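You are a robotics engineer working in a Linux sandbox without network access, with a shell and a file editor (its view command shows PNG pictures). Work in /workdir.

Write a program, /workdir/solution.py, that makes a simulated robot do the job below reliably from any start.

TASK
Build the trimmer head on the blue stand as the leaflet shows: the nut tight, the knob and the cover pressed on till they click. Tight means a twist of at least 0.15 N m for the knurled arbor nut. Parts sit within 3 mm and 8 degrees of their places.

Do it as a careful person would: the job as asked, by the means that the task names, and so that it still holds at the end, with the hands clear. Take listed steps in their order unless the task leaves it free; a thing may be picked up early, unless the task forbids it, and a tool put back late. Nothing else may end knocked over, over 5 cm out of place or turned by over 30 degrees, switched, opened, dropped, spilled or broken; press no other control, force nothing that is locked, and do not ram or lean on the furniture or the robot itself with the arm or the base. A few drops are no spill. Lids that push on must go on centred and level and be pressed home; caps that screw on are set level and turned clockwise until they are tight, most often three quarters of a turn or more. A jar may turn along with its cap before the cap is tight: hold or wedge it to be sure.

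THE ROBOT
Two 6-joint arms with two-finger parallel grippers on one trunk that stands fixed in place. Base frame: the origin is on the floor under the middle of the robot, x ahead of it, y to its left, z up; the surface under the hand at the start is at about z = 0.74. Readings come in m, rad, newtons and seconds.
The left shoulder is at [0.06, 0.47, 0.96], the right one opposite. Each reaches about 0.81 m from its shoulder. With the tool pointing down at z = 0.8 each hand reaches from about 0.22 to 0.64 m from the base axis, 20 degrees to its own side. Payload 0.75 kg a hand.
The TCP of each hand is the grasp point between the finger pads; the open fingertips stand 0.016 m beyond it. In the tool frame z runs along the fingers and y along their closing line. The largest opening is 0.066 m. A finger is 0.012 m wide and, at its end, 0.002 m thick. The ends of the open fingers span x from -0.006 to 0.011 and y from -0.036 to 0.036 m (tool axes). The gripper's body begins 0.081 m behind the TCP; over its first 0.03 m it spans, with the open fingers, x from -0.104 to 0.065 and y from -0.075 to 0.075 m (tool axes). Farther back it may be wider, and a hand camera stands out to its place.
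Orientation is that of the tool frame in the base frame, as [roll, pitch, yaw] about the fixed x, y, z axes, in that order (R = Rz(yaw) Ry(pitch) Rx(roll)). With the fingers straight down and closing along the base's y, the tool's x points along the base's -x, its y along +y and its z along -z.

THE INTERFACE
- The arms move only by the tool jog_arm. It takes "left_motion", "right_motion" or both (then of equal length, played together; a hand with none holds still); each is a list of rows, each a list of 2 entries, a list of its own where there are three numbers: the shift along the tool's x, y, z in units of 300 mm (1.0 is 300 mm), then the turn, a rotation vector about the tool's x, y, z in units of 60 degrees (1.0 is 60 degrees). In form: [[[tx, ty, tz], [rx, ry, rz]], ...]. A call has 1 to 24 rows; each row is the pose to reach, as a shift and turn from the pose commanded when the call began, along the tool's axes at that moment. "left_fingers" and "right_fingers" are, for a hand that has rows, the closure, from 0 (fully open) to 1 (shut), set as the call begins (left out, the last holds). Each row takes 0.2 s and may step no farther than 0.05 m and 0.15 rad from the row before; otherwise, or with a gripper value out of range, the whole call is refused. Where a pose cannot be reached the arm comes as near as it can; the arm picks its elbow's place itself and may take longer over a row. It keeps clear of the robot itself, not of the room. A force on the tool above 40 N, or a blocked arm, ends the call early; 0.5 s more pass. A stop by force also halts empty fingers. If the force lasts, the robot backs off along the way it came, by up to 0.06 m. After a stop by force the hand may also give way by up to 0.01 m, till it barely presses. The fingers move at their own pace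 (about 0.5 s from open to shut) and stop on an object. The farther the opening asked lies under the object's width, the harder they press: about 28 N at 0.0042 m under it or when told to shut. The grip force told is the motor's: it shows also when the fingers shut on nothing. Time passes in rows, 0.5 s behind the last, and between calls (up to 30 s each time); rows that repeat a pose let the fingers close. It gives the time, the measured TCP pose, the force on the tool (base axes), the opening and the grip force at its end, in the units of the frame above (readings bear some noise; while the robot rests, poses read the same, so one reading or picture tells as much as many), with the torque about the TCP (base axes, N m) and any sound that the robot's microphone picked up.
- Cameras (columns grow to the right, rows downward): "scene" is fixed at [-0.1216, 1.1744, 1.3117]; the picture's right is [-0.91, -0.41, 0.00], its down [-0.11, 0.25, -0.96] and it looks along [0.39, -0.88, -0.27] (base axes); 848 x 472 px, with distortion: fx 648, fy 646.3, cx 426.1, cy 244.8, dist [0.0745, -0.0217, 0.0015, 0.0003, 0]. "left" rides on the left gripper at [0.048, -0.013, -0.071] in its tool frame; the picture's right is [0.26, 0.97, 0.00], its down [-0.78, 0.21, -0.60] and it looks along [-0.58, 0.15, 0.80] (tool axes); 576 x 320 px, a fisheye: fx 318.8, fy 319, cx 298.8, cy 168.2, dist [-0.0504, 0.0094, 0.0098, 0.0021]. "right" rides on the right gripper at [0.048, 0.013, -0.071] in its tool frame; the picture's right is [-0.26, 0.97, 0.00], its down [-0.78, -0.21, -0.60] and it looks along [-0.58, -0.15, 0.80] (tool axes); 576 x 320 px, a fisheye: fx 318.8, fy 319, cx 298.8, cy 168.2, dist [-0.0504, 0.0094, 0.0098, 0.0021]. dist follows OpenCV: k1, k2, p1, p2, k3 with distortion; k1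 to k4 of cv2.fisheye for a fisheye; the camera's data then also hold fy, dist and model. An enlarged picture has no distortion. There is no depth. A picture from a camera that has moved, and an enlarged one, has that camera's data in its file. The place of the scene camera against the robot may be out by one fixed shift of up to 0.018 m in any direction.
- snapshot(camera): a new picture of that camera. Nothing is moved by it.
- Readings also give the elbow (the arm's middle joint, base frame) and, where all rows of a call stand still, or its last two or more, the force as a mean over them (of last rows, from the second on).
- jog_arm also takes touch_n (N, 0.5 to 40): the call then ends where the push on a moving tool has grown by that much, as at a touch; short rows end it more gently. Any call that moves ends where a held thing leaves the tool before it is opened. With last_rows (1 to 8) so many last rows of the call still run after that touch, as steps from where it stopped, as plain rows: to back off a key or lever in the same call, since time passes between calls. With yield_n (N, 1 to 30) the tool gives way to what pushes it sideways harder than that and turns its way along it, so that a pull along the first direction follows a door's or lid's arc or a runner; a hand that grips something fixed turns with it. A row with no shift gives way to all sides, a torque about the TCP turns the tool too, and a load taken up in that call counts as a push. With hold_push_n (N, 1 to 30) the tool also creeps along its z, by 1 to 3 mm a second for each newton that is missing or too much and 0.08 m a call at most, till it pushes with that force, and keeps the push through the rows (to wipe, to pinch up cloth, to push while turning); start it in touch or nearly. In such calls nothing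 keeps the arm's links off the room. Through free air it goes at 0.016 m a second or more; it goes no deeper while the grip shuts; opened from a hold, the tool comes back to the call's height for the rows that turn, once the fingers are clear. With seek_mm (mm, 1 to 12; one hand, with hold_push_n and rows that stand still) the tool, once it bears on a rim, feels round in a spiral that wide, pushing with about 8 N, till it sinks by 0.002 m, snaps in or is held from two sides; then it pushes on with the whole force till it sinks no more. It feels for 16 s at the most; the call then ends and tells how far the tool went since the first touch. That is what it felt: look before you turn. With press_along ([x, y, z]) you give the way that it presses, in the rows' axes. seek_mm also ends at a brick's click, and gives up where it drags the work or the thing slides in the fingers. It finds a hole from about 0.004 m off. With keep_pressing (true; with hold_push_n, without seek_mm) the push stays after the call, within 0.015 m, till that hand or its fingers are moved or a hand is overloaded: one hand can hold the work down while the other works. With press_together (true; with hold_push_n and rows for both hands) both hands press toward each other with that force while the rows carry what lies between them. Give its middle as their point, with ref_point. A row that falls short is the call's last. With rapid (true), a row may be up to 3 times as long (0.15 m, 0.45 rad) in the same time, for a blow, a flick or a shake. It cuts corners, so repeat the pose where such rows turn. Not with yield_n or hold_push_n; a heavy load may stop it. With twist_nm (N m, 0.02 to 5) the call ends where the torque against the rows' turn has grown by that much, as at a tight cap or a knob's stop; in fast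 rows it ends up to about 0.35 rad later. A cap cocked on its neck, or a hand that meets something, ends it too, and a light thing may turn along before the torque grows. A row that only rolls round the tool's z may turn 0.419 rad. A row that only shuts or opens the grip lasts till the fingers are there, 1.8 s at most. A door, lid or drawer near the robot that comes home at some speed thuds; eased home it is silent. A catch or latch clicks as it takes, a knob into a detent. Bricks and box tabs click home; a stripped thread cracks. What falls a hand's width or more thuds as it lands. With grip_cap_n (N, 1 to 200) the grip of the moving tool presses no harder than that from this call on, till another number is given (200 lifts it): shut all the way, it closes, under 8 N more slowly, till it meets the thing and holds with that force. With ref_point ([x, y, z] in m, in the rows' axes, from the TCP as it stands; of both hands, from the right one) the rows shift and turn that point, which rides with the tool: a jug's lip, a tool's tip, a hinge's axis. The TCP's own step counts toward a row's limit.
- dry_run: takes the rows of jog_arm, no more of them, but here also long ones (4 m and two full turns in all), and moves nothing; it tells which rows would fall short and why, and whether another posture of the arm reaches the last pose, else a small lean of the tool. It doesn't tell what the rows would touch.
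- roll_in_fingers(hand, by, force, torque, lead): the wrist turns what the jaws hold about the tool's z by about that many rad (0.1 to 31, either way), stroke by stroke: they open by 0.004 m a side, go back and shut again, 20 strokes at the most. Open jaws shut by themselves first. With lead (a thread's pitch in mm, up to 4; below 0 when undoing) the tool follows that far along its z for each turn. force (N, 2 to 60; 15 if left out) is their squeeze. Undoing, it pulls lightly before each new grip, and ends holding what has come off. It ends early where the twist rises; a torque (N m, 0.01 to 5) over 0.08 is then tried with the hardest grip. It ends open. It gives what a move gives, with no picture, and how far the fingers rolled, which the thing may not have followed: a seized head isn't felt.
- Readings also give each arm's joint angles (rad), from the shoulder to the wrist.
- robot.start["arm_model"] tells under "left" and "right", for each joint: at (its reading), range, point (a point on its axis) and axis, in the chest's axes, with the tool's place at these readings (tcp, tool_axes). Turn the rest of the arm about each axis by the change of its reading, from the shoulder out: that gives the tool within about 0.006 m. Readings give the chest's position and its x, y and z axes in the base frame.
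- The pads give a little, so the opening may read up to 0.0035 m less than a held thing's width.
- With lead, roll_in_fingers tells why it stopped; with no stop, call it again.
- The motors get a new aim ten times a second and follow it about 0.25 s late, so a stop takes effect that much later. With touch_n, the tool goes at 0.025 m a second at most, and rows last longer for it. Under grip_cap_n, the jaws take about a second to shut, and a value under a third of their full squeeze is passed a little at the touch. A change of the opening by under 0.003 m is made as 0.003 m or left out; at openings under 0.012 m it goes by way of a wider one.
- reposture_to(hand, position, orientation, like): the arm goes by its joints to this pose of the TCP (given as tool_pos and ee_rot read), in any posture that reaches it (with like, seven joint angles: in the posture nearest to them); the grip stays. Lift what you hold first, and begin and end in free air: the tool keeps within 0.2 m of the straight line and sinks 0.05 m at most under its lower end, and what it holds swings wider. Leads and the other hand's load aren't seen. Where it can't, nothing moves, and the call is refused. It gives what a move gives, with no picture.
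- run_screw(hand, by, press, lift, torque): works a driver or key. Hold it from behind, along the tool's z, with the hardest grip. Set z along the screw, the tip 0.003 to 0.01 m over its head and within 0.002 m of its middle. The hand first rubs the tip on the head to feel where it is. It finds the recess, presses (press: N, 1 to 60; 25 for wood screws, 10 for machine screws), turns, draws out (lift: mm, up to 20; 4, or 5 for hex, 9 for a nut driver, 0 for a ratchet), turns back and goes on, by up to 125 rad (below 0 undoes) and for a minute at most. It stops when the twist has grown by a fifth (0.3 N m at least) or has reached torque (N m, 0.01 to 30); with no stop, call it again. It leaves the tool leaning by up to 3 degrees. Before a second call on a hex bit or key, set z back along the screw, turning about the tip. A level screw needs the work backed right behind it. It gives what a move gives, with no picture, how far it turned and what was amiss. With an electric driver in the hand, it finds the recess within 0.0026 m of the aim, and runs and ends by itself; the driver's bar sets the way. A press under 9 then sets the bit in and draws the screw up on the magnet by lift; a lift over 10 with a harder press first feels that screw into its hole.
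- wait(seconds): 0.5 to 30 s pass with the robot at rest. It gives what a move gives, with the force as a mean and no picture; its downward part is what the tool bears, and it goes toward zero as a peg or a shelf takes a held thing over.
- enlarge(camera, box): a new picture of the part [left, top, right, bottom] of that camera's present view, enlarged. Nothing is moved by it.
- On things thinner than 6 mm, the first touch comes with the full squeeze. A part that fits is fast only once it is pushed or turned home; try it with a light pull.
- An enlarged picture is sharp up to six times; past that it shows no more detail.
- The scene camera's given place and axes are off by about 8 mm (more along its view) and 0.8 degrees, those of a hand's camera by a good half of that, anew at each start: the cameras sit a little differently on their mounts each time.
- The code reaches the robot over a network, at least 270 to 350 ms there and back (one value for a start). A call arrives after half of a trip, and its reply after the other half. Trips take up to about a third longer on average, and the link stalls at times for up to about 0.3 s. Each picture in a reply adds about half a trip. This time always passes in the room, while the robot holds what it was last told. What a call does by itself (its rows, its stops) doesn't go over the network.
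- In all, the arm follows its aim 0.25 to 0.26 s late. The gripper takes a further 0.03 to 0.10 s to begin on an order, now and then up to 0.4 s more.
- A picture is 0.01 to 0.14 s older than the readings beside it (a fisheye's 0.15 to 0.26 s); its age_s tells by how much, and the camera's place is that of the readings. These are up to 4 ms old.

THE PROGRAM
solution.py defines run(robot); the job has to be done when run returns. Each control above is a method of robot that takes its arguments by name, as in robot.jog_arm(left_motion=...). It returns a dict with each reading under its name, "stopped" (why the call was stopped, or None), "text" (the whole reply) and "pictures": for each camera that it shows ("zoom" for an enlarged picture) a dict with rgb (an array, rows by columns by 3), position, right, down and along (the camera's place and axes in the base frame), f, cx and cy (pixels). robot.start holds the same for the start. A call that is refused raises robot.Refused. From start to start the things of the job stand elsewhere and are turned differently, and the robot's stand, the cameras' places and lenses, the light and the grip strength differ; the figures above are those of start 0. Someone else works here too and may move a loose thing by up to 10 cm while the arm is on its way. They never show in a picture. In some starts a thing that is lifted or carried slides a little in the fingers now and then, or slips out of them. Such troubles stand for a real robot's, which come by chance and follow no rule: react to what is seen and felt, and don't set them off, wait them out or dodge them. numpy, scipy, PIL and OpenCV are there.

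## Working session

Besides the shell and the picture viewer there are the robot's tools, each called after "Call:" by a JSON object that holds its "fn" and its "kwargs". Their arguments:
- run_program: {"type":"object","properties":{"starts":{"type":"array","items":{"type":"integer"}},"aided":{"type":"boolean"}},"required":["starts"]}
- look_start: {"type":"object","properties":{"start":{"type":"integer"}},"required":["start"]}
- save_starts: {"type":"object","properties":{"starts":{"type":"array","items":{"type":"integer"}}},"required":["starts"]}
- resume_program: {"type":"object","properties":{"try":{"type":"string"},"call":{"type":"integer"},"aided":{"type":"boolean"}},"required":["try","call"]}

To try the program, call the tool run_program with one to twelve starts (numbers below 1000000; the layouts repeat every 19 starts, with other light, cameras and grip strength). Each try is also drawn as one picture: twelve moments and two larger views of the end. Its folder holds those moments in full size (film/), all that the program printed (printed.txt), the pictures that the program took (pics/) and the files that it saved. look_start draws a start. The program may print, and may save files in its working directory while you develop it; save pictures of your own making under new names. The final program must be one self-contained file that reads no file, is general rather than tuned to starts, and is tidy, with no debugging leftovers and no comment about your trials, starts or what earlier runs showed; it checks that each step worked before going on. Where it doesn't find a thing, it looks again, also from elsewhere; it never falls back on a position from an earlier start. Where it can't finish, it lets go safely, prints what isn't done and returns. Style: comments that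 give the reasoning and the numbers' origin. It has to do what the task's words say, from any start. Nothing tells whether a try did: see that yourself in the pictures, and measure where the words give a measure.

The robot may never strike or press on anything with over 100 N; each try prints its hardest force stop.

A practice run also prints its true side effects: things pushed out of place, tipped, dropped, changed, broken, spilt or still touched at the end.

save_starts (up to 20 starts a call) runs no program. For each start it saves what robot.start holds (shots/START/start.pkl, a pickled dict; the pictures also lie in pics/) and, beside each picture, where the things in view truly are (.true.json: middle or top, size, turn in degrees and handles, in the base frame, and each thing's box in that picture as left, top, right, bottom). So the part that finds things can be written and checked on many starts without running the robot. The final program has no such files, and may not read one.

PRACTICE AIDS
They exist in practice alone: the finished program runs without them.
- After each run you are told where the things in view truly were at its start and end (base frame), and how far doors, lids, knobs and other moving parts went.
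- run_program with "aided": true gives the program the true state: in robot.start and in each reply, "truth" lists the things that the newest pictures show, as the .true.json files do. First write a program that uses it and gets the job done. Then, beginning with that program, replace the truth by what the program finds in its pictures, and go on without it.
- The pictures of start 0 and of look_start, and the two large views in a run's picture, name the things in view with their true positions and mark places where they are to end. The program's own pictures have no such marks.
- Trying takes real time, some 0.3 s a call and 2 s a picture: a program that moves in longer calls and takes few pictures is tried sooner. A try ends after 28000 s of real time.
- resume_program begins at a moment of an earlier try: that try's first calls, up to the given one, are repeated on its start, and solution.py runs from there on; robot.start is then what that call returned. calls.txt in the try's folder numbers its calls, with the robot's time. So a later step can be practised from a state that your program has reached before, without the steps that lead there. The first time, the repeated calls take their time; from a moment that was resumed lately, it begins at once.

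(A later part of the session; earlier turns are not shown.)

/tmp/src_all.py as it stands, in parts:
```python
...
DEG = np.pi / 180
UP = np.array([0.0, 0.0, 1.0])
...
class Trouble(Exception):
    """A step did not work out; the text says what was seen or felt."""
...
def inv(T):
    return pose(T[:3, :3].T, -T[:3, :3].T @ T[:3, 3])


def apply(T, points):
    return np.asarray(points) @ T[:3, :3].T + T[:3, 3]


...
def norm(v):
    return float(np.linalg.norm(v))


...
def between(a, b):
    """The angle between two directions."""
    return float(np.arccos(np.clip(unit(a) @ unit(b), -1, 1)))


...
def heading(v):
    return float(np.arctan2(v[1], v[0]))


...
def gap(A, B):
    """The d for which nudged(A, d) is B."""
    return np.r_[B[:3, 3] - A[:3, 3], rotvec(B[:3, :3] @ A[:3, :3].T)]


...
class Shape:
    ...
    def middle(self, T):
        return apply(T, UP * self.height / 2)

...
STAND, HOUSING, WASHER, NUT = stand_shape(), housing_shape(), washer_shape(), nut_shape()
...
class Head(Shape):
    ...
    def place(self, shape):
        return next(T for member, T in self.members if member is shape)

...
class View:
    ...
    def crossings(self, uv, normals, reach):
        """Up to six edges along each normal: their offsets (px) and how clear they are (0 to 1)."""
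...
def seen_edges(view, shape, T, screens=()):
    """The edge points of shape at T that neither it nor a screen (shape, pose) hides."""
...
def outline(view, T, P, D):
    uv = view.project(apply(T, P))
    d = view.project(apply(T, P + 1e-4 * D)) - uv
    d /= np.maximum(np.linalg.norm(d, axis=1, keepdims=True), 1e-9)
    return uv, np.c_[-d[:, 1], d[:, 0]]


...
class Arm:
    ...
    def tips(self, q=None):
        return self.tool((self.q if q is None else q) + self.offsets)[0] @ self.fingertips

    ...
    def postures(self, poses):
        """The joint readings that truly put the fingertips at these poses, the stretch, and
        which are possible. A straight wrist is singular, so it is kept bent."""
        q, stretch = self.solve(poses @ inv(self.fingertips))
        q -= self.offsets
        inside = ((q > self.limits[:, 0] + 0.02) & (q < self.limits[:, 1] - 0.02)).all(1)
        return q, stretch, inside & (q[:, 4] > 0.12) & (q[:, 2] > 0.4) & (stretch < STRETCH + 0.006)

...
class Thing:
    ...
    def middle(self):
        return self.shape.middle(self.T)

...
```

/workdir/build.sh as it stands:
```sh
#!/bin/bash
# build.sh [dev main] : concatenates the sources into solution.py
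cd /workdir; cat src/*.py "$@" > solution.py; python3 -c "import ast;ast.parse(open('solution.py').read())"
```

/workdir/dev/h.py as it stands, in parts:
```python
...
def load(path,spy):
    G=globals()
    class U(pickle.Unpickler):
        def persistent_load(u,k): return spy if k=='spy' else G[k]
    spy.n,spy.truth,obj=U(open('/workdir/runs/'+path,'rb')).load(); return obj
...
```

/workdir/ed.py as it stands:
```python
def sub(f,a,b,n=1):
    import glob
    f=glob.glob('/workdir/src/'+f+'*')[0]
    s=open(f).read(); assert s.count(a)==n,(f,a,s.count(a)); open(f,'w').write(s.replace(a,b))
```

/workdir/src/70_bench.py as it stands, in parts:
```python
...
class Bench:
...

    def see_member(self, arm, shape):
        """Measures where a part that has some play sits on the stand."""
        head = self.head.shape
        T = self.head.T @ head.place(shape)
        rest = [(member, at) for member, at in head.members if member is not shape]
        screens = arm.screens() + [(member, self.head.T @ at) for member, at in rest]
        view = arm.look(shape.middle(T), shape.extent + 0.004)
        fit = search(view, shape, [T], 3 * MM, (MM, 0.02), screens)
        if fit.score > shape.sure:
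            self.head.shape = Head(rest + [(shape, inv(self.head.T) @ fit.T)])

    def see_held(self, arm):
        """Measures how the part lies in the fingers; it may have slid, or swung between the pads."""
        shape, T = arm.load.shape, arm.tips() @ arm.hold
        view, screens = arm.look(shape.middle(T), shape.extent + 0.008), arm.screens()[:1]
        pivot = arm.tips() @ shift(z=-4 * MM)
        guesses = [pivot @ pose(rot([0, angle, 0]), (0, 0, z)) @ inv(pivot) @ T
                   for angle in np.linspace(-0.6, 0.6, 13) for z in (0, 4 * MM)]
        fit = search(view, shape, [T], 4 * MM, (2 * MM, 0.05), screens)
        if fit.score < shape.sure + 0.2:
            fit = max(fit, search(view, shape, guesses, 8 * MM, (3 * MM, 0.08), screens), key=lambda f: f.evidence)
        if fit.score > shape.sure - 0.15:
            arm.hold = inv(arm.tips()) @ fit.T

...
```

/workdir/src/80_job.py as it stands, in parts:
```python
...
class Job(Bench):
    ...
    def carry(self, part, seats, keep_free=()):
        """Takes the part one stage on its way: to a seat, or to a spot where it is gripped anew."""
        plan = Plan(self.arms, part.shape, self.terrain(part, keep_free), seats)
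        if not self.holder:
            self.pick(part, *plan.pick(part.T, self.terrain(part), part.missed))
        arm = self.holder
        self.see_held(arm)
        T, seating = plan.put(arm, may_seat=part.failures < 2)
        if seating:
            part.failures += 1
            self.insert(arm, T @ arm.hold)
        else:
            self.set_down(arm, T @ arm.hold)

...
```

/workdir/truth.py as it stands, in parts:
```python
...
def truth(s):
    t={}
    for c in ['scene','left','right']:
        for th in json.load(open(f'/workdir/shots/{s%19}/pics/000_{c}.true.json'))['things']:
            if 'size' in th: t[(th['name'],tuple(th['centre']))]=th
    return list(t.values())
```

```bash
cd /workdir && python3 - <<'E'
from ed import sub
sub('80','(0.45, 0.35))','(0.45, 0.32, 0.2))')
E
cat > dev/log.py <<'E'

# ---- dev logging
import time as _t, traceback as _tb, pickle as _pk
np.set_printoptions(precision=1,suppress=True,linewidth=200)
class _S: n=0; t=0; truth={}; view=None; k=0; f=None; fits=[]; job=None; pic=0; line=''; text=''
def _log(*a): print(f'[{_S.n} {_S.t:.0f}]',*a,file=_S.f,flush=True)
def _say(s): _S.line+=' '+s; _log('##',s)
def _mm(d): return np.r_[d[:3]*1e3,d[3:]/DEG]
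class _Spy:
    def __init__(s,robot): s.r=robot; s.upd(robot.start)
    def upd(s,r):
        _S.t=r.get('time_s',_S.t); seen={}
        for t in r.get('truth') or []: seen.setdefault(t['name'].split()[-1],[]).append(t)
        _S.truth.update(seen)
    def __getattr__(s,n):
        f=getattr(s.r,n)
        if n in('start','Refused'): return f
        def g(*a,**k):
            r=f(*a,**k); _S.n+=1; s.upd(r)
            x=[l for l in r['text'].split('\n') if l.startswith('heard')]
            if r['stopped'] or x: _log('  STOP/HEARD',r['stopped'],x,[l for l in r['text'].split('\n') if not l.startswith(('left_','right_','chest','truth','time'))] if r['stopped'] else '')
            return r
        return g
def _err(shape,T):
    ts=_S.truth.get(shape.name)
    if not ts or T is None: return ''
    m=STAND.middle(T) if shape.name=='stand' else shape.middle(T)
    t=min(ts,key=lambda t:norm(m-t['centre'])); return f"err {(m-t['centre'])*1e3} tilt {between(T[:3,2],UP)/DEG:.0f}/{t['tilt']} yaw {heading(T[:,0])/DEG:.0f}/{t['yaw']:.0f}"
def _overlay(tag,shape,T,sc):
    v=_S.view; im=v.rgb[:,:,::-1].copy(); P,D=seen_edges(v,shape,T,sc)
    if len(P):
        uv,n=outline(v,T,P,D); o,c=v.crossings(uv,n,3); ok=(c*np.exp(-.5*(o/1.3)**2)).max(1)>.4
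        for p,k in zip(uv,ok): cv2.circle(im,tuple(np.round(p*8).astype(int)),12,(0,255,0) if k else (0,0,255),-1,cv2.LINE_AA,3)
    for c,w in(((0,0,0),4),((0,255,255),2)): cv2.putText(im,f'{_S.n} {tag}',(4,26),0,.9,c,w,cv2.LINE_AA)
    cv2.imwrite(f'o_{_S.n:04d}.jpg',im,[1,85])
    _pk.dump(dict(eye=v.eye,f=v.f,c=v.centre,T=T,name=shape.name,pic=_S.pic,sc=[(getattr(s,'half',s.name),t) for s,t in sc]),open(f'o_{_S.n:04d}.pkl','wb'))
def _wrap(cls,name,pre=None,post=None):
    f=getattr(cls,name)
    def g(*a,**k):
        st=pre(*a,**k) if pre else None; r=None
        try: r=f(*a,**k); return r
        finally:
            if post: post(st,r,*a,**k)
    setattr(cls,name,g)
_search=search
def search(view,shape,guesses,radius,spreads,screens=(),tries=4):
    f=_search(view,shape,guesses,radius,spreads,screens,tries); _S.fits.append((shape,f,screens)); return f
def _flush():
    if _S.view is not None and _S.fits:
        sh,f,sc=max([x for x in _S.fits if x[0] is _S.fits[0][0]],key=lambda x:x[1].score)
        _overlay(f'{sh.name} {f.score:.2f}',sh,f.T,sc)
    s=' '.join(f'{x[0].name[:3]}{x[1].score:.2f}/{x[1].count}' for x in _S.fits); _S.fits=[]; return s
def _looked(st,r,*a,**k): _S.view=r; _S.pic+=1
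def _prelook(*a,**k):
    s=_flush()
    if s: _log('  fits',s)
_wrap(Arm,'look',_prelook,_looked)
def _gl(st,r,*a): _S.pic+=1; _log('  glance pic',_S.pic)
_wrap(Arm,'glance',_prelook,_gl)
_cal=calibrate
def calibrate(s,f):
    m=_cal(s,f); _log('  calib',_flush(),m*1e3); return m
_wrap(Bench,'see',lambda s,a,t,r:t.T,lambda T,r,s,a,t,rad:_log('  see',a.side[0],_flush(),'d',_mm(gap(T,t.T)) if t.T is not None else 'LOST',_err(t.shape,t.T)))
_wrap(Bench,'examine',None,lambda T,r,s,t,p:_log('  examine',p*1e3,_flush(),'NO' if t.T is None else _err(t.shape,t.T) or 'yes'))
_wrap(Bench,'see_member',lambda s,a,sh:s.head.shape.place(sh),lambda T,r,s,a,sh:_log('  member',_flush(),'d',_mm(gap(T,s.head.shape.place(sh)))))
_wrap(Bench,'see_held',lambda s,a:a.hold,lambda T,r,s,a:_log('  held',_flush(),'d',_mm(gap(T,a.hold)),'w %.1f'%(a.width*1e3),_err(a.load.shape,a.tips()@a.hold) if a.load else ''))
def _d(arm,T): q,st,_=arm.postures(T[None]); return f'{arm.side[0]}{between(-T[:3,2],UP)/DEG:.0f}/{st[0]*100:.0f}'
_wrap(Job,'pick',lambda s,p,a,g,T:_say(f'{p.shape.name[:3]}:{_d(a,T)}'+{.018:'F',.02:'E'}.get(round(g.width,4),'')))
_wrap(Job,'insert',lambda s,a,p:_say('>'+_d(a,p@inv(a.hold))[1:]))
_wrap(Job,'set_down',lambda s,a,p:_say('_'+_d(a,p@inv(a.hold))[1:]))
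_wrap(Job,'tighten',lambda s,n,l:_say(f'T{l*1e3:.1f}'))
_wrap(Job,'shove',lambda s,a,T,o,h,way:_say(f'shove{_d(a,T)}{(way[:2]*1e3).astype(int)}'),lambda st,r,s,*a:_log('  dragged',s.dragged*1e3))
def _mounted(st,r,s,p):
    if r:
        T=s.head.shape.members[-1][1]; _log('MOUNTED',p.shape.name,T[:3,3]*1e3,'tilt %.1f yaw %.1f'%(between(T[:3,2],UP)/DEG,heading(T[:,0])/DEG)); _S.line+='+'
_wrap(Job,'mount',None,_mounted)
_wrap(Bench,'survey',None,lambda st,r,s:_log('  boards',[(np.array(b.boxes[0][1][:2])*2,T[:2,3]*1e3,round(heading(T[:,0])/DEG)) for b,T in s.boards],[(t['centre'],t['yaw']) for t in _S.truth.get('board',[])]))
def _sunk(st,r,a,T,p,depth,sway,turns): _S.text+=' |%s F%.0f'%((apply(a.tips(),p)-apply(T,p))*1e3,a.force[2])+'*'*(turns>1)
_wrap(Arm,'sink',None,_sunk)
def _low(st,r,a,*x,**k): _log('  lower',_S.text); _S.text=''
_wrap(Arm,'lower',None,_low)
_wrap(Arm,'travel',None,lambda st,r,a,T,t:_log('  travel',a.side[0],T[:3,3]*1e3,'miss',_mm(gap(T,a.tips()))[:3],'drift',(a.drift*1e3).round()))
_wrap(Arm,'grip',None,lambda st,r,a,o,**k:o==0 and _log('  grip %.1f'%(a.width*1e3),a.force))
_wrap(Arm,'roll',None,lambda st,r,a,an,ax,*x,**k:_log('  roll %.1f q %.2f'%(an,a.q[5]*a.mirror),r,(a.tips()[:3,3]-ax)*1e3,'M',(a.moment*100).round(),'w %.1f'%(a.width*1e3)))
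_V=[0]
def _von(*a,**k): _V[0]=1
def _voff(*a,**k): _V[0]=0
_wrap(Arm,'press',_von,_voff); _wrap(Arm,'drag',_von,_voff)
_wrap(Arm,'play',None,lambda st,r,a,*x,**k:_V[0] and _log('    tips',a.tips()[:3,3]*1e3,'F',a.force,'w %.1f'%(a.width*1e3)))
def _tinit(s,m): Exception.__init__(s,m); _say(f'!{_S.n} {m[4:44]}!')
Trouble.__init__=_tinit
_run=run
def run(robot):
    _S.f=open('log.txt','w'); c=_t.process_time()
    try: _run(_Spy(robot))
    except Exception: print(''.join(_tb.format_exc().splitlines(True)[-7:])); _log(_tb.format_exc())
    print(_S.line,f'T={_S.t:.0f} n={_S.n} cpu={_t.process_time()-c:.0f}')
E
./build.sh dev/log.py; df -h /workdir | tail -1; du -sh runs
```

```text
/dev/vda        252G  2.1G   80G   3% /
657M	runs
```

Call:
{"fn": "run_program", "kwargs": {"starts": [15,3], "aided": true}}

```text
start 15: the program ran to its end; ended at 487 s after 213 calls; force stops 6, the hardest at 40 N; side effects: head nut is still touched; head housing is still touched; picture: runs/029_start15/film.png
truly, at the start (base frame, m): arbor stand middle [0.344, 0.032, 0.766], turned -180.0 degrees; head housing middle [0.466, 0.337, 0.77], turned 32.0 degrees; line eyelet middle [0.479, 0.2, 0.759], turned -170.0 degrees; line eyelet middle [0.366, 0.178, 0.75], turned -73.0 degrees; clamp washer middle [0.343, 0.358, 0.758], turned -90.0 degrees; bump spring middle [0.314, -0.071, 0.763], turned -177.0 degrees; wound line spool middle [0.484, -0.083, 0.774], turned 59.0 degrees; knurled arbor nut middle [0.331, 0.135, 0.748], turned 81.0 degrees; bump knob middle [0.311, -0.263, 0.76], turned -92.0 degrees; head cover middle [0.431, -0.215, 0.761], turned -90.0 degrees; housing board middle [0.401, 0.298, 0.748], turned -90.0 degrees; spool board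 middle [0.397, -0.162, 0.744], turned -90.0 degrees; trimmer head leaflet middle [0.702, 0.078, 0.873], turned -82.0 degrees
truly, at the end (base frame, m): arbor stand middle [0.292, 0.142, 0.781], turned 69.0 degrees; head housing middle [0.291, 0.135, 0.805], turned -112.0 degrees; line eyelet middle [0.479, 0.2, 0.759], turned -170.0 degrees; line eyelet middle [0.366, 0.178, 0.75], turned -73.0 degrees; clamp washer middle [0.291, 0.138, 0.791], turned 159.0 degrees; bump spring middle [0.314, -0.071, 0.763], turned -177.0 degrees; wound line spool middle [0.484, -0.083, 0.774], turned 59.0 degrees; knurled arbor nut middle [0.291, 0.136, 0.8], turned -40.0 degrees; bump knob middle [0.311, -0.263, 0.76], turned -92.0 degrees; head cover middle [0.431, -0.215, 0.761], turned -90.0 degrees; housing board middle [0.401, 0.298, 0.748], turned -90.0 degrees; spool board middle [0.397, -0.162, 0.744], turned -90.0 degrees; trimmer head leaflet middle [0.702, 0.078, 0.873], turned -82.0 degrees
Not done: nut, eyelet, eyelet, spring, spool, knob, cover. Last trouble: stopped in row 6 (left hand): the force on the tool passed its limit at 40 N (the readings are from after the stop); the commanded pose is now the measured one
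 hou:l0/43 >0/53+ was:l0/30 >1/52+ nut:l0/43 >0/52 T10.8 !203 ped in row 3 (left hand): the torque gre! !204 ped in row 12 (left hand): the arm was b! !205 ped in row 9 (left hand): the arm was bl! !206 ped in row 8 (left hand): the force on t! !207 ped in row 7 (left hand): the arm was bl! !208 ped in row 6 (left hand): the arm was bl! !209 ped in row 7 (left hand): the force on t! !210 ped in row 6 (left hand): the force on t! !211 ped in row 5 (left hand): the force on t! !212 ped in row 5 (left hand): the force on t! !213 ped in row 5 (left hand): the force on t! T=486 n=213 cpu=39

start 3: the program ran to its end; ended at 540 s after 239 calls; force stops 10, the hardest at 40 N; side effects: head nut is still touched; head housing is still touched; picture: runs/029_start3/film.png
truly, at the start (base frame, m): arbor stand middle [0.478, -0.036, 0.766], turned 93.0 degrees; head housing middle [0.54, 0.22, 0.77], turned 73.0 degrees; line eyelet middle [0.531, 0.118, 0.759], turned 72.0 degrees; line eyelet middle [0.391, 0.119, 0.759], turned -130.0 degrees; clamp washer middle [0.393, 0.262, 0.758], turned -86.0 degrees; bump spring middle [0.397, -0.198, 0.763], turned 42.0 degrees; wound line spool middle [0.566, -0.155, 0.774], turned -78.0 degrees; knurled arbor nut middle [0.443, 0.099, 0.757], turned -72.0 degrees; bump knob middle [0.415, -0.262, 0.76], turned 79.0 degrees; head cover middle [0.537, -0.327, 0.761], turned 121.0 degrees; housing board middle [0.455, 0.206, 0.748], turned -86.0 degrees; spool board middle [0.484, -0.253, 0.744], turned -86.0 degrees
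truly, at the end (base frame, m): arbor stand middle [0.34, -0.13, 0.775], turned 41.0 degrees; head housing middle [0.342, -0.127, 0.8], turned 42.0 degrees; line eyelet middle [0.531, 0.118, 0.759], turned 72.0 degrees; line eyelet middle [0.391, 0.119, 0.759], turned -130.0 degrees; clamp washer middle [0.341, -0.128, 0.786], turned 131.0 degrees; bump spring middle [0.397, -0.198, 0.763], turned 42.0 degrees; wound line spool middle [0.566, -0.155, 0.774], turned -78.0 degrees; knurled arbor nut middle [0.341, -0.128, 0.795], turned -168.0 degrees; bump knob middle [0.415, -0.262, 0.76], turned 79.0 degrees; head cover middle [0.537, -0.327, 0.761], turned 121.0 degrees; spool board middle [0.484, -0.253, 0.744], turned -86.0 degrees; housing board middle [0.455, 0.206, 0.748], turned -86.0 degrees; trimmer head leaflet middle [0.762, -0.069, 0.873], turned -78.0 degrees
Not done: nut, eyelet, eyelet, spring, spool, knob, cover. Last trouble: stopped in row 5 (right hand): the force on the tool passed its limit at 40 N (the readings are from after the stop); the commanded pose is now the measured one
 shover20/54[-70 -10] hou:l20/47 >19/53+ was:l20/36 >20/53+ nut:l20/47 >20/53 T10.9 !229 ped in row 2 (right hand): the torque gr! !230 ped in row 7 (right hand): the force on ! !231 ped in row 6 (right hand): the force on ! !232 ped in row 6 (right hand): the force on ! !233 ped in row 6 (right hand): the force on ! !234 ped in row 6 (right hand): the force on ! !235 ped in row 6 (right hand): the force on ! !236 ped in row 5 (right hand): the force on ! !237 ped in row 5 (right hand): the force on ! !238 ped in row 5 (right hand): the force on ! !239 ped in row 5 (right hand): the force on ! T=540 n=239 cpu=43
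```

```bash
cd /workdir && cut -c1-420 runs/029_start3/log.txt | head -190
```

```text
[3 9]   travel l [ 330.  130. 1030.] miss [-0.4 -2.1 -0.7] drift [-2. -2.  2.  0.  0.  1.]
[5 12]   travel l [ 344.4   62.  1035.6] miss [ 0.3 -0.9 -1.5] drift [-1. -6.  6. -0. -1.  1.]
[5 12]   fits fin0.89/262
[6 12]   glance pic 2
[8 17]   travel l [400.3  13.2 899.5] miss [ 1.6  1.2 -0.8] drift [-0. -8.  7.  0. -2.  1.]
[8 17]   fits sta0.74/652 sta0.83/644
[9 17]   calib sta0.82/617 [0.]
[10 21]   travel l [464.7  41.1 870. ] miss [-0.1  1.7  0.2] drift [ 0. -5.  7.  0. -2.  1.]
[11 21]   calib sta0.86/619 [0.2 0.2]
[12 25]   travel l [455.4  57.2 875.2] miss [-1.   2.  -1.6] drift [ 2. -5.  3. -0. -2.  1.]
[13 25]   calib sta0.86/617 [0.3 0.2 0.2]
[14 28]   travel l [428.3  13.9 870. ] miss [-3.5 -1.3 -0.8] drift [-1. -1.  0. -1. -0.  1.]
[15 28]   calib sta0.82/619 [0.4 0.2 0.2 0.2]
[16 32]   travel l [396.1 -17.9 872.4] miss [-1.1 -1.5 -3.8] drift [-2. -1.  4. -1. -2.  2.]
[17 32]   calib sta0.85/631 [0.5 0.2 0.3 0.2 0.3]
[18 36]   travel l [430.3 -19.4 871.6] miss [ 2.7  3.6 -4.2] drift [ 0. -4.  5.  0. -3. -0.]
[19 36]   calib sta0.83/625 [0.5 0.2 0.3 0.2 0.3 0.2]
[21 45]   travel l [ 310.  470. 1030.] miss [-1.7  2.7 -2. ] drift [ 4. -4.  1.  1. -3.  1.]
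[22 50]   travel r [ 330. -130. 1030.] miss [ 0.9  1.8 -0.8] drift [-1. -4.  4.  0. -1. -1.]
[24 54]   travel r [419.9 -63.4 906.6] miss [-0.8 -2.1 -2.7] drift [ 1. -1.  1. -1.  1.  1.]
[24 54]   fits fin0.87/293
[25 54]   calib sta0.76/633 [0.5 0.2 0.3 0.2 0.3 0.2 0. ]
[26 59]   travel r [426.3 -22.7 870. ] miss [-1.1 -1.3 -4.3] drift [ 1. -2. -3. -1.  2.  1.]
[27 59]   calib sta0.78/624 [0.5 0.2 0.3 0.2 0.3 0.2 0.1 0.1]
[28 63]   travel r [384.7 -33.1 870. ] miss [-1.  -0.5 -1.6] drift [-1. -1. -7.  0.  4.  1.]
[29 63]   calib sta0.84/633 [0.5 0.2 0.3 0.2 0.3 0.2 0.1 0.1 0.2]
[30 66]   travel r [422.7 -62.5 870. ] miss [ 1.7 -0.2  0.4] drift [ 1. -5. -3. -0.  2.  2.]
[31 66]   calib sta0.76/627 [0.5 0.2 0.3 0.2 0.3 0.2 0.3 0.1 0.2 0.2]
[32 70]   travel r [ 441.1 -115.   870. ] miss [-0.2 -0.5  2.5] drift [ 1. -3. -3.  0.  0.  1.]
[33 70]   calib sta0.76/627 [0.4 0.2 0.3 0.2 0.3 0.2 0.3 0.2 0.2 0.2 0.2]
[34 74]   travel r [464.5 -81.8 870. ] miss [-1.8  1.6 -0.1] drift [-1. -2. -3.  1.  0.  1.]
[35 74]   calib sta0.75/604 [0.5 0.2 0.3 0.2 0.3 0.2 0.4 0.2 0.3 0.3 0.2 0.3]
[35 74]   calib  [0.5 0.2 0.3 0.2 0.3 0.2 0.4 0.2 0.3 0.3 0.2 0.3]
[37 84]   travel r [ 310. -470. 1030.] miss [0.3 0.2 1.4] drift [-1. -2.  0.  0. -1.  1.]
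[38 88]   travel l [ 396.6  190.6 1008.6] miss [-2.5 -2.5  4.4] drift [ 0. -4.  1.  1. -3.  1.]
[39 88]   glance pic 17
[40 91]   travel l [ 391.7  261.4 1008.6] miss [ 1.5  0.1 -4.2] drift [ 3. -4. -0.  1. -1.  1.]
[41 91]   glance pic 18
[42 96]   travel l [ 388.6  162.1 1008.6] miss [-0.2 -1.6  1.9] drift [ 0. -4.  2.  1. -1.  1.]
[43 96]   glance pic 19
[44 101]   travel l [ 310.  470. 1030.] miss [-0.8  0.6 -0.9] drift [ 2. -4.  2.  1. -2.  1.]
[45 105]   travel r [ 394.9 -250.   998.4] miss [-0.6  1.2 -1.6] drift [-3. -3.  0. -0. -1.  1.]
[46 105]   glance pic 20
[47 109]   travel r [ 421.3 -195.7  998.4] miss [ 1.1 -1.4  3.9] drift [-1. -3.  1. -0. -1.  1.]
[48 109]   glance pic 21
[49 113]   travel r [ 417.2 -297.7 1002.8] miss [ 0.7  0.1 -2.5] drift [ 0. -3.  2. -0. -1.  1.]
[50 113]   glance pic 22
[51 118]   travel r [ 310. -470. 1030.] miss [-0.1 -1.3 -1.7] drift [ 4. -3.  0. -1. -1.  2.]
[52 123]   travel l [492.4 233.6 876.5] miss [-2.8 -3.3 -0.1] drift [-2. -2.  2.  1. -0.  1.]
[53 123]   examine [546. 226. 765.] hou0.30/527 hou0.72/517 err [-3.9  3.7 -0.3] tilt 0/0 yaw 73/73
[54 129]   travel l [ 310.  470. 1030.] miss [ 0.7  1.8 -0.1] drift [ 0. -2.  4.  2. -1.  2.]
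[55 134]   travel r [ 523.3 -181.5  870. ] miss [-1.   3.4 -1.4] drift [ 0. -5.  2.  0. -0.  2.]
[56 134]   examine [ 590.  -166.   746.5] was0.18/179 was0.21/118 NO
[57 138]   travel r [ 477.7 -193.1  870. ] miss [-1.2  0.8  1.3] drift [-0. -5.  3. -1. -2.  2.]
[58 138]   examine [ 544.  -176.   746.5] was0.17/176 was0.34/128 NO
[59 145]   travel r [ 310. -470. 1030.] miss [-1.2 -2.  -2.3] drift [ 2. -5. -0.  0. -2.  2.]
[60 148]   travel l [329.5 282.  870. ] miss [-3.  -1.8  1.4] drift [-4.  0.  4.  1. -3. -0.]
[61 148]   examine [390.  268.  746.5] was0.84/180 spr0.15/204 spr0.16/201 spr0.17/169 spr0.19/158 err [-4.4  3.7  0.1] tilt 0/0 yaw -0/-86
[62 154]   travel l [385.2 125.6 870. ] miss [-0.   1.3 -3. ] drift [-3. -1.  4.  2. -3. -0.]
[63 154]   examine [438. 100. 753.] nut0.83/155 eye0.26/175 eye0.30/151 err [-5.   3.8  0.8] tilt 0/0 yaw -0/-72
[64 160]   travel l [475.2 139.8 870. ] miss [ 0.4  2.3 -3.6] drift [-1. -2.  4.  1. -2.  1.]
[65 160]   examine [530. 122. 755.] eye0.80/134 nut0.36/77 nut0.36/94 err [-4.4  3.8 -0.1] tilt 0/0 yaw 72/72
[66 165]   travel l [337.3 147.4 870. ] miss [-2.2  1.6 -1. ] drift [-1. -0. -0.  1. -1.  1.]
[67 165]   examine [388. 120. 755.] eye0.80/151 nut0.31/88 nut0.41/106 err [-3.8  4.4 -0.3] tilt 0/0 yaw 50/-130
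[68 172]   travel l [ 310.  470. 1030.] miss [1.4 2.1 0.2] drift [ 2. -0.  4.  1. -3.  3.]
[69 176]   travel r [ 336.3 -234.1  870. ] miss [-0.7  0.1  0.2] drift [ 1. -4. -0. -0. -2.  2.]
[70 176]   examine [ 394. -212.  759.] spr0.65/210 spr0.68/204 err [-1.2  4.3 -3.3] tilt 0/0 yaw 48/42
[71 181]   travel r [ 501.6 -171.7  870. ] miss [ 0.9 -0.6 -0.9] drift [ 2. -3. -0. -0. -1.  4.]
[72 181]   examine [ 558. -156.  765.] spo0.74/456 err [-3.6  3.4 -0.4] tilt 0/0 yaw -0/-78
[73 186]   travel r [ 350.2 -275.5  870. ] miss [0.  1.  0.8] drift [ 2. -3.  1. -1. -1.  3.]
[74 186]   examine [ 412.  -260.   755.3] kno0.81/161 err [-3.3  3.2 -0.2] tilt 0/0 yaw -0/79
[75 190]   travel r [ 465.2 -326.4  870. ] miss [-0.9 -4.2  0.2] drift [ 6.  1.  1. -0. -0.  4.]
[76 190]   examine [ 528. -326.  757.] cov0.83/443 err [-2.8  2.8 -0.4] tilt 0/0 yaw 0/121
[76 190]   boards [(array([177.3, 220.5]), array([449.5, 207.7]), 4), (array([177.5, 220.9]), array([ 479.7, -249.7]), 4)] [([0.484, -0.253, 0.744], -86.0), ([0.455, 0.206, 0.748], -86.0)]
[77 194]   travel r [423.1 -62.  870. ] miss [-6.   3.2 -1. ] drift [ 2.  3.  1. -1. -0.  3.]
[78 194]   see r sta0.76/621 d [-0.1  0.1  0.2  0.1  0.2 -0.5] err [-4.2  3.2 -0.3] tilt 0/0 yaw 93/93
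[78 194] ## shover20/54[-70 -10]
[79 198]   travel r [469.4 -54.  825.9] miss [ 0.2 -4.  -5.3] drift [ 4.  3. -3. -0.  1.  1.]
[80 198]   see r sta0.73/464 d [ 0.1  0.5 -0.3 -0.   0.   0.3] err [-4.1  3.7 -0.5] tilt 0/0 yaw 94/93
[82 202]   travel r [474.3 -30.  773.9] miss [-3.4  1.6 -4.2] drift [ 1. -1. -3. -0.  1.  1.]
[84 207]   lower  |[-1.2 -1.   1. ] F0 |[-0.8 -0.7 -2.6] F4
[85 209]   grip 41.4 [-1.7 -1.2  0.2]
[86 210]     tips [471.6 -34.  757.4] F [11.4 10.6  0.8] w 41.8
[87 212]     tips [471.1 -34.5 757.5] F [12.6  7.5  0.9] w 41.8
[88 213]     tips [465.6 -36.4 757.4] F [ 6.8 -3.8  2.1] w 41.8
[89 215]     tips [465.6 -36.3 757.4] F [16.1  2.   2.5] w 41.8
[90 216]     tips [463.2 -35.6 757.5] F [12.8 -6.2  3.3] w 41.8
[91 218]     tips [455.7 -31.8 757.3] F [14.6 -9.   9.5] w 41.8
[92 219]     tips [443.8 -26.2 757.6] F [17.7 -2.9  8.4] w 41.8
[93 220]     tips [427.5 -24.6 757.4] F [19.8  1.5  5.7] w 41.8
[94 222]     tips [407.6 -29.8 757.6] F [17.4  3.8  3.9] w 41.8
[95 224]     tips [390.3 -35.8 757.3] F [15.5  7.3  1.2] w 41.1
[96 225]     tips [389.8 -36.3 757.2] F [-3.  -3.2 -3.8] w 41.1
[99 232]   travel r [364.3 -66.  870. ] miss [0.2 0.2 1.2] drift [ 1. -2. -1. -0. -0.  3.]
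[101 233]   see r sta0.72/574 d [-12.6   9.5   0.1   0.1  -0.1   5.7] err [-3.8  3.1 -0.5] tilt 0/0 yaw 99/99
[101 233]   dragged [-82.6  -0.5   0. ]
[103 241]   travel r [ 310. -470. 1030.] miss [ 0.1 -1.1 -3.2] drift [ 1. -2. -4.  1. -0.  4.]
[104 246]   travel l [482.6 232.  878.2] miss [-4.5 -2.9 -2.1] drift [-1.  3.  2.  0. -1.  3.]
[105 246]   see l hou0.76/514 d [-0.1 -0.1 -0.5  0.   0.  -0.1] err [-4.   3.6 -0.8] tilt 0/0 yaw 73/73
[105 246] ## hou:l20/47
[106 250]   travel l [490.1 234.6 818.2] miss [-0.5  1.9 -1.9] drift [-0.  1.  3.  1. -2.  1.]
[107 250]   see l hou0.81/490 d [-0.4 -1.   0.1 -0.1  0.   0.1] err [-4.4  2.6 -0.7] tilt 0/0 yaw 73/73
[109 254]   travel l [489.9 218.2 797.5] miss [-2.3  0.2 -3.8] drift [-1. -1.  3.  1. -1.  1.]
[112 262]   lower  |[-1.6  0.6 10.6] F1 |[-2.6  0.8  2.8] F2 |[-1.5  1.2 -2.3] F-0
[113 263]   grip 3.7 [-3.1  1.  -0.4]
[115 265]   held hou0.68/272 hou0.69/272 d [ 0.6 -0.3  0.5  0.9  0.1  2.6] w 3.7 err [-4.5  2.6 -0.9] tilt 1/1 yaw 71/73
[115 265] ## >19/53
[116 270]   travel l [397.8  20.6 836.8] miss [-4.7 -1.5 -0.4] drift [-4. -3. -1.  1. -1.  0.]
[117 270]   see l sta0.78/365 d [-0.3  0.1  0.2 -0.1  0.   0.1] err [-4.1  3.3 -0.3] tilt 0/0 yaw 99/99
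[118 273]   travel l [352.5 -57.2 824. ] miss [-1.   5.1 -5.6] drift [-4. -2. -5.  2. -1. -1.]
[119 273]   held hou0.75/268 d [-0.1 -0.   0.  -0.1 -0.1 -0.2] w 3.7 err [-4.2  2.6  1.1] tilt 1/1 yaw 100/102
[124 285]   lower  |[-0.2  0.9 18.1] F1 |[-0.5  2.2 10.5] F1 |[0.  0.7 3.7] F2 |[-0.4 -0.  -0.7] F3 |[-0.  -0.8 -0.5] F3
[127 291]   travel l [349.1   0.  872.1] miss [2.8 0.4 0.4] drift [-1. -0. -8.  2.  0. -2.]
[129 292]   see l sta0.77/327 d [ 0.5  0.2  0.3  0.1 -0.   1.1] err [-3.7  3.5  0.1] tilt 0/0 yaw 100/99
[130 292]   see l hou0.81/486 d [ 0.1 -0.1 -0.1  0.   0.1  1.1] err [-3.6  3.3  0.3] tilt 0/0 yaw 102/102
[130 292] MOUNTED housing [-0.1 -0.  29.9] tilt 0.1 yaw 1.1
[131 298]   travel l [334.2 278.6 870. ] miss [ 3.6 -3.2  3.4] drift [-1. -0. -4.  2. -1. -3.]
[132 298]   see l was0.84/178 d [ 0.4 -0.3 -0.1 -0.   0.  -0. ] err [-4.   3.3  0. ] tilt 0/0 yaw -0/-86
[132 298] ## was:l20/36
[133 303]   travel l [377.9 258.  794.7] miss [ 1.4 -0.6  2.3] drift [-0.  2. -2.  1. -2. -1.]
[134 303]   see l was0.87/178 d [-0.1  0.  -0.2 -0.1  0.  -0. ] err [-4.1  3.4 -0.1] tilt 0/0 yaw -0/-86
[136 307]   travel l [390.6 266.5 766.4] miss [-1.  -0.9 -2.1] drift [-1.  0. -4.  2.  0. -2.]
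[139 314]   lower  |[-0.2 -0.5  6.7] F1 |[-0.8  1.   2.8] F3 |[ 0.6 -0.3 -0.8] F2
[140 316]   grip 30.7 [-2.3  1.2  0.9]
[142 318]   held was0.88/167 d [ 0.2  0.  -0.3  0.2  0.4 -0.1] w 30.7 err [-4.   3.3 -1.2] tilt 1/1 yaw 0/-86
[142 318] ## >20/53
[143 322]   travel l [392.7 -34.2 812.9] miss [-3.4 -0.4 -3.1] drift [-3. -6. -0. -0. -1.  0.]
[144 322]   see l sta0.75/470 d [-0.  -0.4 -0.1 -0.1  0.  -0.1] err [-3.7  3.1 -0.1] tilt 0/0 yaw 100/99
[145 325]   travel l [392.7 -34.6 794. ] miss [1.3 1.4 1.2] drift [-2. -4. -1. -0. -2.  0.]
[146 325]   held was0.84/170 d [ 0.1 -0.  -0.1 -0.  -0.1  0. ] w 30.7 err [-3.5  3.6  0.4] tilt 0/0 yaw -83/-169
[150 335]   lower  |[-1.5  0.5 21.4] F3 |[-0.6 -0.4 17.1] F1 |[-0.7  0.7 13.2] F2 |[-0.5  0.7  8.4] F1
[153 341]   travel l [349.5  -0.2 882.8] miss [-1.5 -1.  -1.7] drift [-3. -1. -5.  1.  1. -0.]
[155 342]   see l sta0.76/716 d [ 0.2  0.5 -0.  -0.2 -0.  -0.9] err [-3.5  3.7 -0.1] tilt 0/0 yaw 99/99
[156 342]   see l was0.88/156 d [-0.4  0.4  0.8  0.2  0.   0. ] err [-3.9  4.1  1.5] tilt 0/0 yaw -84/-170
[156 342] MOUNTED washer [ 0.  0. 35.] tilt 0.0 yaw 176.4
[157 346]   travel l [387.4 127.1 870. ] miss [1.2 1.3 0.2] drift [-1.  0. -7.  1.  2. -0.]
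[158 346]   see l nut0.84/155 d [ 0.2 -0.2  0.1 -0.  -0.  -0. ] err [-4.8  3.6  0.9] tilt 0/0 yaw -0/-72
[158 346] ## nut:l20/47
[159 350]   travel l [425.  106.1 795.5] miss [-0.8 -1.9  2.3] drift [-2.  2. -5. -1.  1.  2.]
[160 350]   see l nut0.78/145 d [-0.3 -0.7 -0.1 -0.   0.   0. ] err [-5.   2.9  0.8] tilt 0/0 yaw -0/-72
[162 354]   travel l [439.6 101.5 772.8] miss [ 0.5  5.6 -3.1] drift [ 2.  2. -5. -0.  2.  2.]
[164 359]   lower  |[-1.2  1.4  9. ] F2 |[-0.9  2.9  0.8] F1
[165 360]   grip 18.9 [-2.   2.3 -0.3]
[167 362]   held nut0.74/132 d [ 0.4 -0.2  0.2 -0.   0.5  0. ] w 18.9 err [-4.   3.2  0.1] tilt 1/1 yaw 1/-71
[167 362] ## >20/53
[168 366]   travel l [391.8 -32.3 816.2] miss [-4.5 -1.7  0.6] drift [-2. -1. -1.  1. -0. -1.]
[169 366]   see l sta0.71/348 d [-0.5 -0.2  0.4  0.1  0.1 -0.1] err [-4.   3.5  0.3] tilt 0/0 yaw 99/99
[170 368]   travel l [391.4 -32.6 803.6] miss [ 1.6  2.3 -0.8] drift [ 0. -1. -2.  1. -1. -1.]
[171 368]   held nut0.74/127 d [-0.1 -0.   0.   0.1 -0.2 -0. ] w 18.9 err [-4.3  3.8  0.3] tilt 0/0 yaw -35/-106
[174 376]   lower  |[-1.   1.9  3.7] F2 |[-0.8  0.1 -0.2] F4 |[-0.7  0.  -0.3] F9
[177 382]   travel l [349.2   0.2 883.2] miss [-2.7 -1.1 -0.7] drift [-2. -1.  0.  1. -1. -1.]
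[179 384]   see l sta0.76/702 d [ 0.1  0.2 -0.7 -0.1 -0.1  0. ] err [-3.9  3.7 -0.3] tilt 0/0 yaw 99/99
[180 384]   see l nut0.82/145 d [-0.8  0.4  1.9  0.2  0.  -0. ] err [-4.7  4.2  1.8] tilt 0/0 yaw -35/-105
[180 384] ## T10.9
[182 393]   travel l [ 310.  470. 1030.] miss [ 1.3  2.5 -2.4] drift [ 2. -1.  0.  1. -1.  2.]
[184 400]   travel r [391.1 -32.4 861.8] miss [-2.5  4.3 -1.6] drift [-2. -6.  0. -0.  1.  2.]
[185 400]   see r sta0.76/461 d [-0.2  0.1 -0.2  0.  -0.2  0.2] err [-4.1  3.8 -0.6] tilt 0/0 yaw 100/99
[187 405]   travel r [390.9 -32.3 811.6] miss [ 0.4 -1.  -0.1] drift [-1. -4. -3. -0.  2.  2.]
[190 412]   lower  |[-1.4 -2.4 11.8] F1 |[-0.3 -1.2  5.7] F1 |[-1.8 -1.9 -0.2] F1
[191 414]   roll -2.7 q -2.69 True [ 0.6 -0.4 49.9] M [ 6.  0. -5.] w 30.0
[192 416]   grip 18.5 [ 2.2  3.  -0.1]
[193 420]   roll 2.7 q 2.70 True [-0.1  0.2 48.7] M [-2. -7. 12.] w 18.5
[195 425]   roll -2.7 q -2.69 True [ 0.3 -0.8 49.2] M [ 8.  1. -9.] w 28.5
[196 427]   grip 18.5 [ 1.1  1.1 -1.2]
[197 432]   roll 2.7 q 2.71 True [-0.1 -0.  48.2] M [  8. -20.  11.] w 18.5
[199 437]   roll -2.7 q -2.70 True [ 0.8  0.5 49.2] M [-3.  8. -7.] w 28.5
[200 439]   grip 18.9 [ 0.8  1.6 -0.5]
[201 442]   roll 2.7 q 2.70 True [ 0.   0.9 47.8] M [ 17. -14.   9.] w 18.9
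[203 448]   roll -2.7 q -2.70 True [ 0.1 -0.6 48.6] M [  6. -10.  -4.] w 27.8
[204 449]   grip 18.5 [-1.6 -3.   1. ]
[205 454]   roll 2.7 q 2.70 True [ 0.1 -0.6 47.7] M [  9. -18.  10.] w 18.5
[207 460]   roll -2.7 q -2.70 True [ 0.9  1.5 49.2] M [-3.  5. -5.] w 28.5
[208 461]   grip 18.5 [-1.3 -0.6  0.9]
[209 466]   roll 2.7 q 2.70 True [ 0.4  1.6 48. ] M [-1. -1.  8.] w 18.5
[211 472]   roll -2.7 q -2.70 True [-0.9 -1.3 43.8] M [ 2. -3. -8.] w 28.5
[212 473]   grip 18.9 [ 3.7  5.9 -0.3]
[213 477]   roll 2.7 q 2.70 True [-0.2 -1.7 42.6] M [-9.  7.  9.] w 18.9
[215 482]   roll -2.7 q -2.69 True [ 0.1 -0.7 45.1] M [ 1.  1. -7.] w 27.8
[216 484]   grip 18.9 [-1.6 -2.4  1.1]
[217 488]   roll 2.7 q 2.70 True [-0.2 -0.4 43.8] M [  5. -23.  23.] w 18.9
[219 493]   roll -2.7 q -2.69 True [-0.3 -0.6 40.6] M [ 7.  0. -3.] w 27.8
[220 495]   grip 18.5 [-2.6 -3.5  0.2]
[221 501]   roll 2.7 q 2.69 True [-0.3 -0.  40.4] M [-5. -1. 33.] w 18.5
[223 506]   roll -1.5 q -1.47 True [ 0.5 -0.3 40.2] M [-1.  7. -8.] w 28.5
[224 507]   grip 18.5 [1.  0.7 0.3]
[225 512]   roll 1.5 q 1.47 True [ 0.5 -0.5 40.2] M [ 14. -13.  17.] w 18.9
[227 516]   roll -1.0 q -1.00 True [ 1.   0.1 40.1] M [-6.  0. -4.] w 28.9
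[228 517]   grip 18.5 [ 1.8  3.9 -0.1]
[229 518]   STOP/HEARD stopped in row 2 (right hand): the torque grew by the amount asked; the commanded pose is now the measured one [] ["right joints allow a turn about the tool's z of: [3.84, -2.094]", 'stopped in row 2 (right hand): the torque grew by the amount asked; the commanded pose is now the measured one']
[229 518] ## !229 ped in row 2 (right hand): the torque gr!
```

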